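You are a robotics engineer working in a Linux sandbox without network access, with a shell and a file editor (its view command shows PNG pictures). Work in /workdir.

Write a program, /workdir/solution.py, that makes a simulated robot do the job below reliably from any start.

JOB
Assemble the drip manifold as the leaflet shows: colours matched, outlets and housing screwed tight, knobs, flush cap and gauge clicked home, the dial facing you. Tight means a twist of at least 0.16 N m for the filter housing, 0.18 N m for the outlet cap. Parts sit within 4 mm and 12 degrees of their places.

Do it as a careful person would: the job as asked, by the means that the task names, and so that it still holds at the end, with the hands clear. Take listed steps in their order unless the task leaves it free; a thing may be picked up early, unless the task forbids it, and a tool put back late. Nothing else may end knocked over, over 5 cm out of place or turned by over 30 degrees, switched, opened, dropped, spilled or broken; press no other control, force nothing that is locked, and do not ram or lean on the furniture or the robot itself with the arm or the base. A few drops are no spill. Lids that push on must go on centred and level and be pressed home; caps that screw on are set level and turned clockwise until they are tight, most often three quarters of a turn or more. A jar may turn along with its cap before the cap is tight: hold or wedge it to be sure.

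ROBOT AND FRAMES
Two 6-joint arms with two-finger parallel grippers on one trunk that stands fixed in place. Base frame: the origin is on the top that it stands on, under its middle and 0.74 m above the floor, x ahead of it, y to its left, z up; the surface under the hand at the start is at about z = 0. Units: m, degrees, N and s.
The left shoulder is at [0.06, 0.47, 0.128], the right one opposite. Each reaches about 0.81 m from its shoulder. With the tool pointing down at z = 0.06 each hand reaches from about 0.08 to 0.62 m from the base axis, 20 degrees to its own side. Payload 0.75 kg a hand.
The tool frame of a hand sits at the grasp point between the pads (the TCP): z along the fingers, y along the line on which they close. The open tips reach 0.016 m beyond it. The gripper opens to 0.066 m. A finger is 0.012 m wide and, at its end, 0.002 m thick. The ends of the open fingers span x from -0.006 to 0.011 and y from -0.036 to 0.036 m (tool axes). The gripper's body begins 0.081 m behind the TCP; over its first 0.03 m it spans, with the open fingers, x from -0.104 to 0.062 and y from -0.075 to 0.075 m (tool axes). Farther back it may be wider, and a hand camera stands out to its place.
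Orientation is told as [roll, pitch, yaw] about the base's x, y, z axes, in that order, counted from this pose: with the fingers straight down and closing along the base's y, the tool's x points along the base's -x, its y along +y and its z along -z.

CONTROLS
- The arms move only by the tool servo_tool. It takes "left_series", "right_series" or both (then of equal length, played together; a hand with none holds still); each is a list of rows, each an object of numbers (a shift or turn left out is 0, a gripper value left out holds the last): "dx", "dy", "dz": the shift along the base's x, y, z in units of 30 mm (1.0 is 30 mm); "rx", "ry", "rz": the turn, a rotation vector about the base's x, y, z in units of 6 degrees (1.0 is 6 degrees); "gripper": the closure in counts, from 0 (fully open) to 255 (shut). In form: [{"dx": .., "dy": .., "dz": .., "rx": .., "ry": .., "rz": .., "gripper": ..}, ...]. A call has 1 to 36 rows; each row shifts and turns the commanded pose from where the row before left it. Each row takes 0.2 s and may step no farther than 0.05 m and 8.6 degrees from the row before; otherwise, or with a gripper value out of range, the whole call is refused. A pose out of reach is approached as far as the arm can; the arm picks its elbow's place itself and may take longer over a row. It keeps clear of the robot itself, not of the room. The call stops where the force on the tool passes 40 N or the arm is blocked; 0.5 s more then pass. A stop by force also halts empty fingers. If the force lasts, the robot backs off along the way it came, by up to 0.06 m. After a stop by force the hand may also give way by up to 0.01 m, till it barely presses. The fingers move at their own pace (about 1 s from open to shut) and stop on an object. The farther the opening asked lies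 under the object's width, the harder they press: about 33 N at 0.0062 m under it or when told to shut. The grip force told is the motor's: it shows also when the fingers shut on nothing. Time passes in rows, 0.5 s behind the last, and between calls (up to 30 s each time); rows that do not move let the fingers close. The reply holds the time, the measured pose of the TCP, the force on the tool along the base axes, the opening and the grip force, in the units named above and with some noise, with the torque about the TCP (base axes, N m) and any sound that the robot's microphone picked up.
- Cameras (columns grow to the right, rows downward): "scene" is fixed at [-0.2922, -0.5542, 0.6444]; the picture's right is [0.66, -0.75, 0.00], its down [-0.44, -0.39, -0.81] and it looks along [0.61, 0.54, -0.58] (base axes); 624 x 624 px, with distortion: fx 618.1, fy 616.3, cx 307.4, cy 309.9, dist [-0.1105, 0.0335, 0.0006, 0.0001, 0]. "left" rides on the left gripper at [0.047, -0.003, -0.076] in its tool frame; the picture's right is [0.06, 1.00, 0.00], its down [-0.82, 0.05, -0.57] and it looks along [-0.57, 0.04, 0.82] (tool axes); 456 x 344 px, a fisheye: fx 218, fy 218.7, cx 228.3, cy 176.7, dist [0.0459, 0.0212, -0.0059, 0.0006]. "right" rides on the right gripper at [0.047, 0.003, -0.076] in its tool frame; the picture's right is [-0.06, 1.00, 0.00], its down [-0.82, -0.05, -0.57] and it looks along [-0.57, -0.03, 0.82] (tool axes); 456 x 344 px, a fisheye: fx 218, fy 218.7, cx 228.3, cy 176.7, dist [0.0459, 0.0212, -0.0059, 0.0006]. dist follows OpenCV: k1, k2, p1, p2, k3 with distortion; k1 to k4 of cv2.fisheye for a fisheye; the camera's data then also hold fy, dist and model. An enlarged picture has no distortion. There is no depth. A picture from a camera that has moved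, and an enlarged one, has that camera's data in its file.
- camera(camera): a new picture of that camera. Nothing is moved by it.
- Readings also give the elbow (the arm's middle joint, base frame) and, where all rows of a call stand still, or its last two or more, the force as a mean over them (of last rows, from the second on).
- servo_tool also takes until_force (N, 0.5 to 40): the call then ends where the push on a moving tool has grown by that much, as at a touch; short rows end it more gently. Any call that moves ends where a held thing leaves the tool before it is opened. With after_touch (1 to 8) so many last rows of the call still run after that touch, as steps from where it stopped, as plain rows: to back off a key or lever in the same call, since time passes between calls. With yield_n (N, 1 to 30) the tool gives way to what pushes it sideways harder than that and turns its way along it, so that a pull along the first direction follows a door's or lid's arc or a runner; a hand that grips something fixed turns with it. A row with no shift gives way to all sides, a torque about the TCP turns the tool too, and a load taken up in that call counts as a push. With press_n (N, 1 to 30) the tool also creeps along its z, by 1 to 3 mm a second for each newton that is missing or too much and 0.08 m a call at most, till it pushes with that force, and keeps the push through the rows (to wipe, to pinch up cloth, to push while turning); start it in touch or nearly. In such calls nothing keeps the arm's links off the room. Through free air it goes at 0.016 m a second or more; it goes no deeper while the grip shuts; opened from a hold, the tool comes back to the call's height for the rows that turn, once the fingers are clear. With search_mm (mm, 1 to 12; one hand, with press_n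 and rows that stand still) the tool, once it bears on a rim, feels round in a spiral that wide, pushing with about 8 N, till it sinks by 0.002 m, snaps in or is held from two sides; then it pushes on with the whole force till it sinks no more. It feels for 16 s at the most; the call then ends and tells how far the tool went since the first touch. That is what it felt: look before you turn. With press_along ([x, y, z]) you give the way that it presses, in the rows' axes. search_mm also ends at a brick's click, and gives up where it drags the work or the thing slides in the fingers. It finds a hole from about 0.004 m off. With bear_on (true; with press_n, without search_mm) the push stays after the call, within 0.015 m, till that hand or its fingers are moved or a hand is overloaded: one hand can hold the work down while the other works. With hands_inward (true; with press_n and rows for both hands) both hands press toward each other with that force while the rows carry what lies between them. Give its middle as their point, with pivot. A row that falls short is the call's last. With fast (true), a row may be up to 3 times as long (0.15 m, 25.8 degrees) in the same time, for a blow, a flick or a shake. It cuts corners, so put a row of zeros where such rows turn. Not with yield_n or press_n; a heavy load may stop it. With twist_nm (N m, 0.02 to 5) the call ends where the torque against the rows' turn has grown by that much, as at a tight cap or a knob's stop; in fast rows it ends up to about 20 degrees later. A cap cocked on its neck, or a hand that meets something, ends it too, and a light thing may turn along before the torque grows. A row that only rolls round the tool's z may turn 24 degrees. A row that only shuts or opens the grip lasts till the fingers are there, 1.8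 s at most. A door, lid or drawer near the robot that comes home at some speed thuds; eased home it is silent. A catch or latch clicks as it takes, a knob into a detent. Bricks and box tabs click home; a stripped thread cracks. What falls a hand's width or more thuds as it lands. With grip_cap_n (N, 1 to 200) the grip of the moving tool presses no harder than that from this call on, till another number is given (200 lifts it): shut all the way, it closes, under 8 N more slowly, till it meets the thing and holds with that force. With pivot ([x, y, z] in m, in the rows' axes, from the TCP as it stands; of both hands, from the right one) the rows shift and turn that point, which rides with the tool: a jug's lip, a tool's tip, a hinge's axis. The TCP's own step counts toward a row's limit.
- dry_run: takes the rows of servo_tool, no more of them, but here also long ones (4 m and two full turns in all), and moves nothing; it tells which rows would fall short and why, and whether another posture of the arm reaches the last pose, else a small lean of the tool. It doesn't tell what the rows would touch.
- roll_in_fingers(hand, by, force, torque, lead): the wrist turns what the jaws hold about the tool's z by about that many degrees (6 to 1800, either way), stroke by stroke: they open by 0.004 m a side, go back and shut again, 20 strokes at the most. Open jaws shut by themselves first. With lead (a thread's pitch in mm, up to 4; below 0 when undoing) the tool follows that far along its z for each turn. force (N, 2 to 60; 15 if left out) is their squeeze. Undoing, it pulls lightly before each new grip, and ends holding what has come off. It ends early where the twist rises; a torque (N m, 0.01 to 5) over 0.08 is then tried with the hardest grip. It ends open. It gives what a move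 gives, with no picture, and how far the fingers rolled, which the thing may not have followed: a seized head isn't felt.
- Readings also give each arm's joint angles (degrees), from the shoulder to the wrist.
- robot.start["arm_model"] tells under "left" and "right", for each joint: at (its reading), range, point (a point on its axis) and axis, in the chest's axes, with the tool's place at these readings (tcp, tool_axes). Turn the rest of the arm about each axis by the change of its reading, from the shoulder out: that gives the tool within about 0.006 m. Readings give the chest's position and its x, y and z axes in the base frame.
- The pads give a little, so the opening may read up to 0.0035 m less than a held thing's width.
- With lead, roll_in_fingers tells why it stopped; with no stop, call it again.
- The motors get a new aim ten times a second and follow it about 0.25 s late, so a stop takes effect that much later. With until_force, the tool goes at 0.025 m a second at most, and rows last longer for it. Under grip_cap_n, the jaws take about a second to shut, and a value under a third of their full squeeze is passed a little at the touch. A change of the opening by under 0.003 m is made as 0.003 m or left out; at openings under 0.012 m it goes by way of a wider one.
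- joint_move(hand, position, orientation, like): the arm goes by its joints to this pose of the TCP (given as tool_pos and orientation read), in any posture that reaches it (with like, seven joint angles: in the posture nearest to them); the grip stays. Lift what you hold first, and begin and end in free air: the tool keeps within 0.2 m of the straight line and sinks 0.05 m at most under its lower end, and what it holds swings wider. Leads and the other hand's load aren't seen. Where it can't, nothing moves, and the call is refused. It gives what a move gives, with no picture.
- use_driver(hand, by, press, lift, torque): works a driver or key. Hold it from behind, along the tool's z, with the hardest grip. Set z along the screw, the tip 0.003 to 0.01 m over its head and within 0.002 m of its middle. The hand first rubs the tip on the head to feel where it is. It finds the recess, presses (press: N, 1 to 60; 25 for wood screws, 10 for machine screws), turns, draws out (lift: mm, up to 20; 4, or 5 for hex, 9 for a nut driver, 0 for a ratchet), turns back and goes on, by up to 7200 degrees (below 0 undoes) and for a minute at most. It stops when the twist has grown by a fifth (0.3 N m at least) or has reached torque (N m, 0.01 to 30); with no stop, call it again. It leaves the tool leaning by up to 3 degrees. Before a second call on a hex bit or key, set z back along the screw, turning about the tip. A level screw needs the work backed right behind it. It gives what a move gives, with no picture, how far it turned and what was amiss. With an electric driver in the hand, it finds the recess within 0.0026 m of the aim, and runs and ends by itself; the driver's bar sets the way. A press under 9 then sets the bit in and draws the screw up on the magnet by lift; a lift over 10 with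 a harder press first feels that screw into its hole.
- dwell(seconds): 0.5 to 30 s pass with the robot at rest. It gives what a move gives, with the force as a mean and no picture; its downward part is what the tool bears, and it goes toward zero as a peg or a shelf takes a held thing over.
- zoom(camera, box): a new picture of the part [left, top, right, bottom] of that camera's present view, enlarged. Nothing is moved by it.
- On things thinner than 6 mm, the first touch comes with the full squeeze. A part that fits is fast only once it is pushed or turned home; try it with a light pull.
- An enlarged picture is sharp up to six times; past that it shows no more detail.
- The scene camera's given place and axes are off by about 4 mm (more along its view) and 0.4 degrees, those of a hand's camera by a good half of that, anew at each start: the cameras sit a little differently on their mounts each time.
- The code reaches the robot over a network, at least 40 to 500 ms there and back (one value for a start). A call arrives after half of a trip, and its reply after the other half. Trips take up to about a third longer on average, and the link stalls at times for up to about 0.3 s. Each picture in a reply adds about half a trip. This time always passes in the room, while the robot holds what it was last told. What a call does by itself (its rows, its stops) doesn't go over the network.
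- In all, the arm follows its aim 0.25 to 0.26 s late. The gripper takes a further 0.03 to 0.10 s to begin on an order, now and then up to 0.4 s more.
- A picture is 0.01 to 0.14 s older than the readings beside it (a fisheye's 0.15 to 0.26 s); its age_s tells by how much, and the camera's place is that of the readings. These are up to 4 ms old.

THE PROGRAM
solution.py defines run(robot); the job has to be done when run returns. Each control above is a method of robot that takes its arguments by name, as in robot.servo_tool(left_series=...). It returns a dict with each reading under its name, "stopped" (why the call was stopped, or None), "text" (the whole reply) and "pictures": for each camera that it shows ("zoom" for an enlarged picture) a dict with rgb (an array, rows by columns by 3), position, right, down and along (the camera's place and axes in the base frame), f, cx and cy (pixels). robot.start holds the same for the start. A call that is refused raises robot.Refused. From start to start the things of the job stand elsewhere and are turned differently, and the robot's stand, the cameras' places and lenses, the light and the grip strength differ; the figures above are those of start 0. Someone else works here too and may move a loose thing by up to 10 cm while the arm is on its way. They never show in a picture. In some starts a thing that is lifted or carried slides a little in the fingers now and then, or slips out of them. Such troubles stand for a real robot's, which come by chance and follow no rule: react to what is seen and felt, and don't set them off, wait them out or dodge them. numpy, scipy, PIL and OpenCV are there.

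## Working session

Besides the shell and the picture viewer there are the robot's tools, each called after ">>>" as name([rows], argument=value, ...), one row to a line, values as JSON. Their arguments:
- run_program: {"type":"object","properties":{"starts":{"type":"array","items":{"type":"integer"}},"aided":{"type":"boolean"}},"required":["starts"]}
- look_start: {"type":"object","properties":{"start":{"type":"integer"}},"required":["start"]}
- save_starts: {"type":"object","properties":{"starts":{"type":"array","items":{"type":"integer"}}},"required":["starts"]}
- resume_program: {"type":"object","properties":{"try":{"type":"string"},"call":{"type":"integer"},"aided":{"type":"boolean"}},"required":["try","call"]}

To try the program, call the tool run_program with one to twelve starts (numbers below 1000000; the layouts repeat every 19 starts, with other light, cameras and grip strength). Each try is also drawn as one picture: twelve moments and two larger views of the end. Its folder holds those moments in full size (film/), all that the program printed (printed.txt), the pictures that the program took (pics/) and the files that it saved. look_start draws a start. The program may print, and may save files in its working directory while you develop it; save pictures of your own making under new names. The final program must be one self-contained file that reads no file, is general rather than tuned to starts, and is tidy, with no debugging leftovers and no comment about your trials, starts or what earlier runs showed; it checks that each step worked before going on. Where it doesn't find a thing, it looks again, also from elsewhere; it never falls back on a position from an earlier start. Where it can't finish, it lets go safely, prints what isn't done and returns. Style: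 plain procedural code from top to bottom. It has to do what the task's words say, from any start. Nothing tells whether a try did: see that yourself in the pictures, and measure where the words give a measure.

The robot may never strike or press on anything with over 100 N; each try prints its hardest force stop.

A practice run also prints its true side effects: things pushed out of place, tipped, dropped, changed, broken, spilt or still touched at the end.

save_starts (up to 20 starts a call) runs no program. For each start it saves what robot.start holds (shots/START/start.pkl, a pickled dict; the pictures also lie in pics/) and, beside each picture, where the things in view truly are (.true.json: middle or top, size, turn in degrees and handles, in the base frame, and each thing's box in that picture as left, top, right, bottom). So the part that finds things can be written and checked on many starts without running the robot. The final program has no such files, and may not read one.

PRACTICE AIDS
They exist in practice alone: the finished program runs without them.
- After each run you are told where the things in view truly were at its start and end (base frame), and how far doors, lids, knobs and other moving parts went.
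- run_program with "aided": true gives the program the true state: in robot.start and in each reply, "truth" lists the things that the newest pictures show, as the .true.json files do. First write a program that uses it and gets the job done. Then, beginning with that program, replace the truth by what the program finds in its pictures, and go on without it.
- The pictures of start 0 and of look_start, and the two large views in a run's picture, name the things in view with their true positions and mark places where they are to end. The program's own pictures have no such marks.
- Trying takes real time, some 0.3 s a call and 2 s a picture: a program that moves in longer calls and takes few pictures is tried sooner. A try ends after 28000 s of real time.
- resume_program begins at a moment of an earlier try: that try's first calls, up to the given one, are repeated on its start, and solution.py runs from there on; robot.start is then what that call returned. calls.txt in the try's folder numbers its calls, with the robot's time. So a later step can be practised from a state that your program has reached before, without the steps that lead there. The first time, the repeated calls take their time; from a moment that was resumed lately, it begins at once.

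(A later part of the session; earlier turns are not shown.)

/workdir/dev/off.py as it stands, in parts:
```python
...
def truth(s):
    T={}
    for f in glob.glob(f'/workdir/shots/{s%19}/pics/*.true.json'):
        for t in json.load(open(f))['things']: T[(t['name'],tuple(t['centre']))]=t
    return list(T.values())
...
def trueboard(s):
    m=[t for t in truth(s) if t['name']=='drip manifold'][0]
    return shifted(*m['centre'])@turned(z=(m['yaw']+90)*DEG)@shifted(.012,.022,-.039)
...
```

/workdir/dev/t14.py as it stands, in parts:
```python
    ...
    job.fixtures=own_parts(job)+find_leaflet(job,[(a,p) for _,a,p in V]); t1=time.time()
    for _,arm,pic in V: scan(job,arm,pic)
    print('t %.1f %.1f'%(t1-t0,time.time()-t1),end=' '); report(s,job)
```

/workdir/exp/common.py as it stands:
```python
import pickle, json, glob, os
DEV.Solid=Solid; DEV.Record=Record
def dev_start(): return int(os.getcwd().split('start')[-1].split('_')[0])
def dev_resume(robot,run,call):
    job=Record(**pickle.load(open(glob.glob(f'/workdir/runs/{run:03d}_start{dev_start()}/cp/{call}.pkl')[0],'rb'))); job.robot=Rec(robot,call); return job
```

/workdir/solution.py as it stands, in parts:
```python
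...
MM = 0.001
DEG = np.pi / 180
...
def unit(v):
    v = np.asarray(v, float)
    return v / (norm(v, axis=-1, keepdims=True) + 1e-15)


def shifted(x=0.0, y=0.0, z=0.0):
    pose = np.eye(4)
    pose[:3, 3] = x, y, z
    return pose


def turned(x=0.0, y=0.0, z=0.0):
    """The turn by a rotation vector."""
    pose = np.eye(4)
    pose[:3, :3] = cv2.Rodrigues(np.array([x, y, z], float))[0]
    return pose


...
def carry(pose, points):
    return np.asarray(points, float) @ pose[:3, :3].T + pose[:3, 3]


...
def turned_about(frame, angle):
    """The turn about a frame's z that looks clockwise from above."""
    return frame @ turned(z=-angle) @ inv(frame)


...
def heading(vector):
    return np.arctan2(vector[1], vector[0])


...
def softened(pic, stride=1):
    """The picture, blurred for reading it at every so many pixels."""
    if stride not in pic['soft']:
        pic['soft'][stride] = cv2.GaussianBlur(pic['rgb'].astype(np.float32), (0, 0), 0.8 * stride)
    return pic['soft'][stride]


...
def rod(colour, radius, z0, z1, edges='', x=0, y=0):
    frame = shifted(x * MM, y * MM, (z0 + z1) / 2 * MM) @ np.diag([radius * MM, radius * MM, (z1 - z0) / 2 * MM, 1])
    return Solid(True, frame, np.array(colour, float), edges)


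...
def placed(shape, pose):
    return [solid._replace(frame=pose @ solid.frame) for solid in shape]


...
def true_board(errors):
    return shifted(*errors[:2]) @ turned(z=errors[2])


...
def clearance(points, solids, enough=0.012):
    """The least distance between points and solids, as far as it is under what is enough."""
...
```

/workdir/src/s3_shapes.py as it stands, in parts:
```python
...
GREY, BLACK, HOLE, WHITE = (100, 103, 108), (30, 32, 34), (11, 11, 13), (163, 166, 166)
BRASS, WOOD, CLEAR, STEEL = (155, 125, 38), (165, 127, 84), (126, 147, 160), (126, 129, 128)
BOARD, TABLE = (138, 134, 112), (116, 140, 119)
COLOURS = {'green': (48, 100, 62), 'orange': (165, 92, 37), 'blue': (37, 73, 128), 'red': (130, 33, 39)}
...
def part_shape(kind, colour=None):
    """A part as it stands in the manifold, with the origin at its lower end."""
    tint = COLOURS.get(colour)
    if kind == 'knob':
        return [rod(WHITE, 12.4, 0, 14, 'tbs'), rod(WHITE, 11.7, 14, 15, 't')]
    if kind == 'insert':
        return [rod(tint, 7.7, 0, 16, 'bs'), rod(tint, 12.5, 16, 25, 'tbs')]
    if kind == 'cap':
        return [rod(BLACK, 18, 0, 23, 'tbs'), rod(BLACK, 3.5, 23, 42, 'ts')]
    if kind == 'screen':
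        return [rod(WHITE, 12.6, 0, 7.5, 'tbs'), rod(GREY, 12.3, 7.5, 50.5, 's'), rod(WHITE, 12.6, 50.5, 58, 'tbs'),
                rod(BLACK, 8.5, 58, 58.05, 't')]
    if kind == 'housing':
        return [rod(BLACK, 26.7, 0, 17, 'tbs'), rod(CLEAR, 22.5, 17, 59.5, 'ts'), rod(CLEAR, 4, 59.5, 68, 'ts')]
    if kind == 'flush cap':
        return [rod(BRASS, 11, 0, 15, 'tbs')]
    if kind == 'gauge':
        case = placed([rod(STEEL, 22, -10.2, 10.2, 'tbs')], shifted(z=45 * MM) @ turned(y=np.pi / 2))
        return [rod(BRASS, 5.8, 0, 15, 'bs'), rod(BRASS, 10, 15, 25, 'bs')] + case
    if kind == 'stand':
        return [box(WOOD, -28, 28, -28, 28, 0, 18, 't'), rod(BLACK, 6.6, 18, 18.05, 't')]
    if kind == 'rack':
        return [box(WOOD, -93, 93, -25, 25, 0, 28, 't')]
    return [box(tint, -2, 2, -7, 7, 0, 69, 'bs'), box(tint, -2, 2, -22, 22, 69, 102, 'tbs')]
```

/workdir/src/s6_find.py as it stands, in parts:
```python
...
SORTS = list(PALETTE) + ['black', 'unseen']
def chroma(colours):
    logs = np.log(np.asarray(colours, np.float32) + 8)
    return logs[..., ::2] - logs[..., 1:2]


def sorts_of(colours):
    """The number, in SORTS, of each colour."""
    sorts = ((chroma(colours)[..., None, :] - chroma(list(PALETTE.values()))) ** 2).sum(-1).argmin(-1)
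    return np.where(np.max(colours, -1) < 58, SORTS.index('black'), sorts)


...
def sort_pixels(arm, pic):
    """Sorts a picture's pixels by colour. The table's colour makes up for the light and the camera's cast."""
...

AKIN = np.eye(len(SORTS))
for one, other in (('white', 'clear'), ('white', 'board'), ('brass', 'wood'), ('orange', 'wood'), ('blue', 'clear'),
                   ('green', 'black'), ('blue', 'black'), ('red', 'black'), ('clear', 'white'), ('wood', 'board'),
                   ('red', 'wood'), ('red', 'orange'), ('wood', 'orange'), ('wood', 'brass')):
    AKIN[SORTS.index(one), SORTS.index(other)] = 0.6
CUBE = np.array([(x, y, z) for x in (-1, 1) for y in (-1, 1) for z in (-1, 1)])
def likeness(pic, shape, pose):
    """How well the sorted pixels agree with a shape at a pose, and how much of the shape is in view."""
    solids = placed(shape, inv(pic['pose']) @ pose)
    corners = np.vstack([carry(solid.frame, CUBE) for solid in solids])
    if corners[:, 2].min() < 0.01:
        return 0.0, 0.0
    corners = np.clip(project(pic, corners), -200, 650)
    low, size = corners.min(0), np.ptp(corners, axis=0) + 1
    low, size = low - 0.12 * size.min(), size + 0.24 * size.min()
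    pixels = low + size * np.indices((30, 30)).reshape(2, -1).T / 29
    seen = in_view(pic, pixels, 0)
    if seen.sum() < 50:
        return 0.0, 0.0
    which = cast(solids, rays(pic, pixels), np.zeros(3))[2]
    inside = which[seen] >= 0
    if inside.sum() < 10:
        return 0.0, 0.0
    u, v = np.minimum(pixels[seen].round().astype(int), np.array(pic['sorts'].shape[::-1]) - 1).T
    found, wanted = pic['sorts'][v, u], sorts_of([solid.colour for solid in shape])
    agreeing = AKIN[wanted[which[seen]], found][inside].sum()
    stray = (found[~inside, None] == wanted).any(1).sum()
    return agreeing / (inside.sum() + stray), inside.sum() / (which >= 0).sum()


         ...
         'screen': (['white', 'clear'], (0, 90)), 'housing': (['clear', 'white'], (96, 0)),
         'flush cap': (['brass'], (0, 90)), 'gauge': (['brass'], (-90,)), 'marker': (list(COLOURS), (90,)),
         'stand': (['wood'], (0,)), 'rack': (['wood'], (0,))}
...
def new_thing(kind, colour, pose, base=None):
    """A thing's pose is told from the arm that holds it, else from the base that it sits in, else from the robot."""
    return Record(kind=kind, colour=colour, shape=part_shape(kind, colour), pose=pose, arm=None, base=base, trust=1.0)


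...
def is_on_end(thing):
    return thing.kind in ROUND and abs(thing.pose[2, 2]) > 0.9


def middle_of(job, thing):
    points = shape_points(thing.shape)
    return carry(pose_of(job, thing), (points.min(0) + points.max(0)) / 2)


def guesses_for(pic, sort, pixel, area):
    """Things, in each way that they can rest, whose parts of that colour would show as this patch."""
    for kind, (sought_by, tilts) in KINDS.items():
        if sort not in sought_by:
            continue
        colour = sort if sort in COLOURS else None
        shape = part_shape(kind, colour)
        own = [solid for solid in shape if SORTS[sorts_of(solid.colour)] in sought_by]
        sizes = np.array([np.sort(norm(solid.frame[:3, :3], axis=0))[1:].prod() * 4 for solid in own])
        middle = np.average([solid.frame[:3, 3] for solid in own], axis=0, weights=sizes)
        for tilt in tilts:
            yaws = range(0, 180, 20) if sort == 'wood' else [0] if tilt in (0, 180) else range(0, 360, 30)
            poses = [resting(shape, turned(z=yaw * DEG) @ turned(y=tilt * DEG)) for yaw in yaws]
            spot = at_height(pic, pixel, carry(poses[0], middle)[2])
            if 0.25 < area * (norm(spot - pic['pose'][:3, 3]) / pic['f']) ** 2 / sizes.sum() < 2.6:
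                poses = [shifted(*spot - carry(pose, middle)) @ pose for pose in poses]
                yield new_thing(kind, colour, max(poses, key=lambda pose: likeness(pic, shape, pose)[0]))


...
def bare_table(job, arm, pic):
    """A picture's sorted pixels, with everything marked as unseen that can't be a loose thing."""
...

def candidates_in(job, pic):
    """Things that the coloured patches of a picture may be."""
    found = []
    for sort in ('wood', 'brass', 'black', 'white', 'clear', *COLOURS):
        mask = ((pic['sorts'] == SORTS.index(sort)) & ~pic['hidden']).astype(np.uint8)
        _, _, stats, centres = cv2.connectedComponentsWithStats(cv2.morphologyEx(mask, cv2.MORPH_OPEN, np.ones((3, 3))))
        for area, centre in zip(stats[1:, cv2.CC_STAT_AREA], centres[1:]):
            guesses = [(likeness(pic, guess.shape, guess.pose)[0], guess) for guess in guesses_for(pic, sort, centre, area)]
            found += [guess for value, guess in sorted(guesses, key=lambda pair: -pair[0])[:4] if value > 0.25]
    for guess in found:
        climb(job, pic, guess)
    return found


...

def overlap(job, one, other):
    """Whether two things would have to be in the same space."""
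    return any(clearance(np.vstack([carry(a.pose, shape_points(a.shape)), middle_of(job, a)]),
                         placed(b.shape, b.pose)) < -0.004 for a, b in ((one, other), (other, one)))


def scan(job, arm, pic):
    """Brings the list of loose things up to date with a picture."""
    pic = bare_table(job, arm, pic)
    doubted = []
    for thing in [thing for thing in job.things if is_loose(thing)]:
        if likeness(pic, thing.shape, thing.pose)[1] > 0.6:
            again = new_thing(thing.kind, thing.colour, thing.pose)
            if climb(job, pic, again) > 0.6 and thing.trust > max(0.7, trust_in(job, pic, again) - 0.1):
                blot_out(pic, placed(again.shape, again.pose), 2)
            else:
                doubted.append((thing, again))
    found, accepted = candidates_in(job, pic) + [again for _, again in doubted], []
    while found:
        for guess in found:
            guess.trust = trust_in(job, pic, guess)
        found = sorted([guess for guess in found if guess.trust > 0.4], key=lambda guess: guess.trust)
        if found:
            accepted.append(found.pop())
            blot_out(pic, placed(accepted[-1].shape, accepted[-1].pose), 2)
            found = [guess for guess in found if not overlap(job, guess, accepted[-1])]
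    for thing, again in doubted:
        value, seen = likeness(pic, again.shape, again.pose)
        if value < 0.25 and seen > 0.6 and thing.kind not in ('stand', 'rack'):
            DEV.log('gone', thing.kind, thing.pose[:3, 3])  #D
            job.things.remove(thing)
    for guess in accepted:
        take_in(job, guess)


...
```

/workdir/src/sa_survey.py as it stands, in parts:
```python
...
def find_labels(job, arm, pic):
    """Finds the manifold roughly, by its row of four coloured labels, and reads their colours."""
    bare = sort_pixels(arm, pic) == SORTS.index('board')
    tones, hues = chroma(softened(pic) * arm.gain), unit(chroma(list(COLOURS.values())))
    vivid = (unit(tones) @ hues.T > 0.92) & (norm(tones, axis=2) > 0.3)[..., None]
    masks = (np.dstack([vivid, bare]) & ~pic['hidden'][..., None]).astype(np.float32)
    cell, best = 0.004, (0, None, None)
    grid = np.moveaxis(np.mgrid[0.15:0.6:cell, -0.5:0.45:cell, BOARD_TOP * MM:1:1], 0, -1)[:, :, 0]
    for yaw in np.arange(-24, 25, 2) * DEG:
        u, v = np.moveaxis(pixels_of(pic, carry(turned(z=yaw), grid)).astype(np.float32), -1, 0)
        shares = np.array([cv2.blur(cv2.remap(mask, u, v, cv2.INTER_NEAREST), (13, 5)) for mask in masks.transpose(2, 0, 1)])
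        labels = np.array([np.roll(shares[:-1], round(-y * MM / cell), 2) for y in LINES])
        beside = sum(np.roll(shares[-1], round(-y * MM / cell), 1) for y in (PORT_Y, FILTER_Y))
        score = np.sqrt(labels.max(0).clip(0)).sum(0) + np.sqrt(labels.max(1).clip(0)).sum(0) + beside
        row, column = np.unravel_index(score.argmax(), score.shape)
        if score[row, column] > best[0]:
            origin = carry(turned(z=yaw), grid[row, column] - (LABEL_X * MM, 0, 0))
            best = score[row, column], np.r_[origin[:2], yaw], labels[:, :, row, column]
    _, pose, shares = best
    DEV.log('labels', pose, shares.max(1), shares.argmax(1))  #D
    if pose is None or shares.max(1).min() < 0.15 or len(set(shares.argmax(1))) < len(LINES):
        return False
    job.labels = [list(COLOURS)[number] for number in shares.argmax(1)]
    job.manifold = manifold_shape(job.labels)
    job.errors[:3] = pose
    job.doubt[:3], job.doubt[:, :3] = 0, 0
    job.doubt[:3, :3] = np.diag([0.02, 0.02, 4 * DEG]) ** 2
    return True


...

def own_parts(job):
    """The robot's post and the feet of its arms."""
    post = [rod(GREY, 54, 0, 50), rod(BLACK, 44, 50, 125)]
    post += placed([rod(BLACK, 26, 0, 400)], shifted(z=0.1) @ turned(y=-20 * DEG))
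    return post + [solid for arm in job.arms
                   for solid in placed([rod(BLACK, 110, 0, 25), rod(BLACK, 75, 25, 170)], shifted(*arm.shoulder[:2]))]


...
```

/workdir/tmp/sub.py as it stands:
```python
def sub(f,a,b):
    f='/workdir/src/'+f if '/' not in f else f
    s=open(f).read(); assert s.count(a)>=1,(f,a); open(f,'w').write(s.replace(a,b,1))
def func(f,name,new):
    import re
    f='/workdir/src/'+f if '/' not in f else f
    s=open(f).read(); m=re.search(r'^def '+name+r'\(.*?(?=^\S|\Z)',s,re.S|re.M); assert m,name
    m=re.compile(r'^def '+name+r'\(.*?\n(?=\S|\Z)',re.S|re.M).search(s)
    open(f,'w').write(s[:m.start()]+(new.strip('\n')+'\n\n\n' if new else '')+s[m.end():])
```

View /workdir/tmp/a.png

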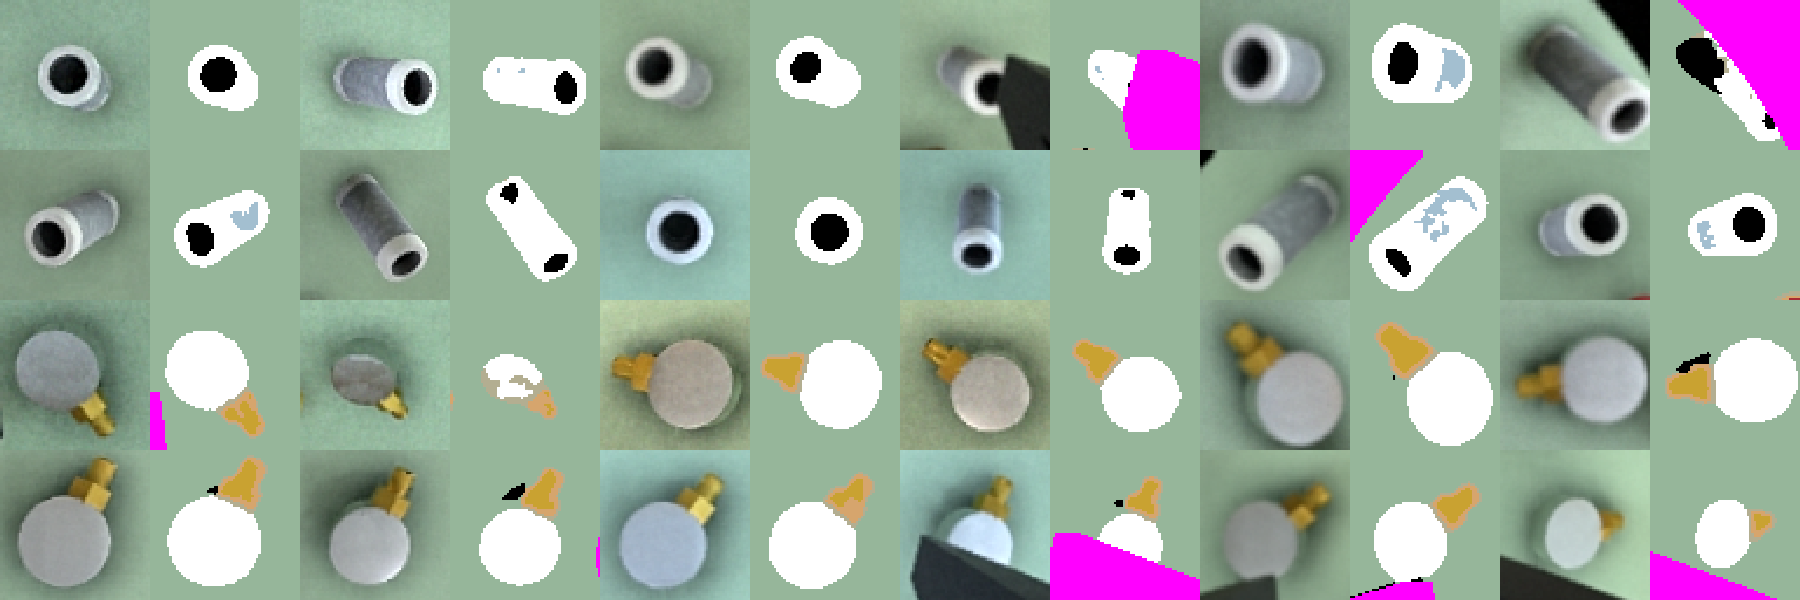

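```bash
cd /workdir && python - <<'E'
import sys; sys.path.insert(0,'/workdir/tmp')
from sub import *
sub('s3_shapes.py',"""        case = placed([rod(STEEL, 22, -10.2, 10.2, 'tbs')], shifted(z=45 * MM) @ turned(y=np.pi / 2))
        return [rod(BRASS, 5.8, 0, 15, 'bs'), rod(BRASS, 10, 15, 25, 'bs')] + case""",
"""        case = [rod(WHITE, 22, -10.2, -10, 'b'), rod(MIRROR, 22, -10, 10), rod(STEEL, 22, 10, 10.2, 't')]
        stem = [rod(BRASS, 5.8, 0, 15, 'bs'), rod(BRASS, 10, 15, 25, 'bs')]
        return stem + placed(case, shifted(z=45 * MM) @ turned(y=np.pi / 2))""")
sub('s3_shapes.py',"BOARD, TABLE = (138, 134, 112), (116, 140, 119)","BOARD, TABLE, MIRROR = (138, 134, 112), (116, 140, 119), (100, 120, 103)")
sub('s3_shapes.py',"BRASS, WOOD, CLEAR, STEEL = (155, 125, 38), (165, 127, 84), (126, 147, 160), (126, 129, 128)","BRASS, WOOD, CLEAR, STEEL = (155, 125, 38), (165, 127, 84), (126, 147, 160), (140, 140, 143)")
sub('s6_find.py',"stray = (found[~inside, None] == wanted).any(1).sum()","stray = (found[~inside, None] == wanted[wanted != SORTS.index('table')]).any(1).sum()")
sub('s6_find.py',"('wood', 'brass')):","('wood', 'brass'), ('table', 'white')):")
sub('s6_find.py',"if SORTS[sorts_of(solid.colour)] in sought_by]","if AKIN[sorts_of(solid.colour), SORTS.index(sort)]]")
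sub('s6_find.py',"if 0.25 < area","if 0.12 < area")
sub('s6_find.py',"'gauge': (['brass'], (-90,))","'gauge': (['brass', 'white'], (-90,))")
func('s6_find.py','overlap','''
def overlap(one, other):
    """Whether two loose things would have to be in the same space."""
    solids = placed(one.shape, one.pose), placed(other.shape, other.pose)
    cores = [np.vstack([carry(solid.frame, 0.4 * CUBE) for solid in own]) for own in solids]
    return clearance(cores[0], solids[1]) < 0 or clearance(cores[1], solids[0]) < 0
''')
s=open('src/s6_find.py').read().replace('overlap(job, ','overlap('); open('src/s6_find.py','w').write(s)
func('s6_find.py','climb','''
def climb(job, pics, thing, sizes=(1, 0.5, 0.25)):
    """Slides and turns a thing on the table, in ever smaller steps, while its likeness in some pictures grows."""
    def score(pose):
        return sum(likeness(pic, thing.shape, pose)[0] for pic in pics)

    best, steps = score(thing.pose), np.vstack([np.eye(3), -np.eye(3)])
    for size in sizes:
        for x, y, yaw in (steps[steps[:, 2] == 0] if is_on_end(thing) else steps) * size * (4 * MM, 4 * MM, 10 * DEG):
            move = shifted(x, y) @ turned_about(shifted(*middle_of(job, thing)), yaw)
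            for _ in range(4):
                value = score(move @ thing.pose)
                if value <= best:
                    break
                best, thing.pose = value, move @ thing.pose
    return best
''')
sub('s6_find.py',"climb(job, pic, guess)","climb(job, [pic], guess)")
sub('s6_find.py',"climb(job, pic, again)","climb(job, [pic], again)")
sub('s6_find.py',"def candidates_in(job, pic):","def candidates_in(job, pic, sorts=('wood', 'brass', 'black', 'white', 'clear', *COLOURS)):")
sub('s6_find.py',"for sort in ('wood', 'brass', 'black', 'white', 'clear', *COLOURS):","for sort in sorts:")
sub('s6_find.py',"AKIN = np.eye(",'''def vivid(arm, pic):
    """For each of the four colours, the pixels of its hue, even where white print thins it."""
    sort_pixels(arm, pic)
    tones, hues = chroma(softened(pic) * arm.gain), unit(chroma(list(COLOURS.values())))
    return (unit(tones) @ hues.T > 0.92) & ((norm(tones, axis=2) > 0.3) & ~pic['hidden'])[..., None]


AKIN = np.eye(''')
sub('sa_survey.py','''    bare = sort_pixels(arm, pic) == SORTS.index('board')
    tones, hues = chroma(softened(pic) * arm.gain), unit(chroma(list(COLOURS.values())))
    vivid = (unit(tones) @ hues.T > 0.92) & (norm(tones, axis=2) > 0.3)[..., None]
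    masks = (np.dstack([vivid, bare]) & ~pic['hidden'][..., None]).astype(np.float32)
''','''    masks = np.dstack([vivid(arm, pic), sort_pixels(arm, pic) == SORTS.index('board')]).astype(np.float32)
''')
sub('sa_survey.py','def own_parts(','''def find_rack(job, views):
    """The markers' rack: the long wooden block that best agrees with all pictures. Its x points away from the robot."""
    pics = [bare_table(job, arm, pic) for arm, pic in views]
    racks = [guess for pic in pics for guess in candidates_in(job, pic, ['wood']) if guess.kind == 'rack']
    if not racks:
        return None
    rack = max(racks, key=lambda guess: sum(np.prod(likeness(pic, guess.shape, guess.pose)) for pic in pics))
    pics = [pic for pic in pics if likeness(pic, rack.shape, rack.pose)[1] > 0.3]
    rack.trust = 1 + climb(job, pics, rack, (3, 2, 1, 0.5, 0.25)) / max(len(pics), 1)
    rack.pose = rack.pose @ turned(z=np.pi * (rack.pose[0, 0] < 0))
    return rack


def own_parts(''')
E
python build.py dev solution.py exp/common.py
python - <<'E'
s=open('/workdir/dev/t14.py').read()
s=s.replace("    for _,arm,pic in V: scan","""    rack=find_rack(job,[(a,p) for _,a,p in V]); job.things=[rack]+[new_thing('marker',c,shifted(x*MM,0,.005),rack) for x,c in zip((-69,-23,23,69),('blue','green','red','orange'))]
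    M=np.array([t['centre'] for t in truth(s) if t['name']=='line marker']); T=trueboard(s)@inv(true_board(job.errors)); print('rack',((T@rack.pose)[:2,3]-M.mean(0)[:2])/MM,round(heading((T@rack.pose)[:,0])/DEG-90-[t['yaw'] for t in truth(s) if t['name']=='line marker'][0],1),round(rack.trust,2),end=' ')
    for _,arm,pic in V: scan""")
open('/workdir/dev/t14.py','w').write(s)
E
cd dev; cat > f.sh <<'E'
python t14.py 0 1 2 3 4 > ../tmp/o1 2>&1 & python t14.py 5 7 8 10 12 > ../tmp/o2 2>&1; wait; cat ../tmp/o1 ../tmp/o2 | cut -c1-600
E
bash f.sh
```

```text
rack [-1.03 -0.23] -0.5 1.8 t 1.9 7.5 0 err mm mean 2.2 max 4.8 min trust 0.76 | 
rack [-6.72  2.21] -0.6 1.71 t 1.4 7.7 1 err mm mean 3.1 max 5.2 min trust 0.77 | 
rack [-2.25  0.64] 0.3 1.73 t 1.0 8.1 2 err mm mean 1.7 max 3.6 min trust 0.45 | COUNT cap: [ 0.26 -0.25]/0/0.95 [0.24 0.36]/0/0.99 [0.12 0.19]/0/0.98 [ 0.43 -0.27]/0/0.97 [0.55 0.33]/0/0.45
rack [-0.25  1.11] 1.1 1.82 t 0.9 8.4 3 err mm mean 2.3 max 4.2 min trust 0.87 | 
rack [-1.74  0.68] 0.3 1.75 t 1.2 8.3 4 err mm mean 0.8 max 1.9 min trust 0.86 | 
rack [-8.01  1.68] 0.7 1.74 t 2.1 7.2 5 err mm mean 1.7 max 3.6 min trust 0.81 | 
rack [-2.16  0.59] 1.1 1.72 t 1.1 8.4 7 err mm mean 2.3 max 5.1 min trust 0.62 | COUNT knob: [0.27 0.01]/0/0.92 [ 0.21 -0.02]/0/0.96 [ 0.2  -0.33]/0/0.94 [0.44 0.35]/0/0.62 [ 0.5 -0.3]/0/0.96
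rack [-3.26 -0.19] -1.8 1.81 t 1.1 7.8 8 err mm mean 3.0 max 4.2 min trust 0.74 | COUNT cap: [0.25 0.07]/0/1.03 [ 0.22 -0.14]/0/0.97 [0.36 0.35]/0/1.04 [ 0.22 -0.08]/0/1.02 [ 0.39 -0.19]/0/0.74
rack [-2.39 -0.28] -1.2 1.81 t 1.0 7.4 10 err mm mean 1.7 max 3.8 min trust 0.85 | 
rack [ 0.   -1.01] 2.3 1.8 t 1.2 9.2 12 err mm mean 2.8 max 6.3 min trust 0.61 | 
```

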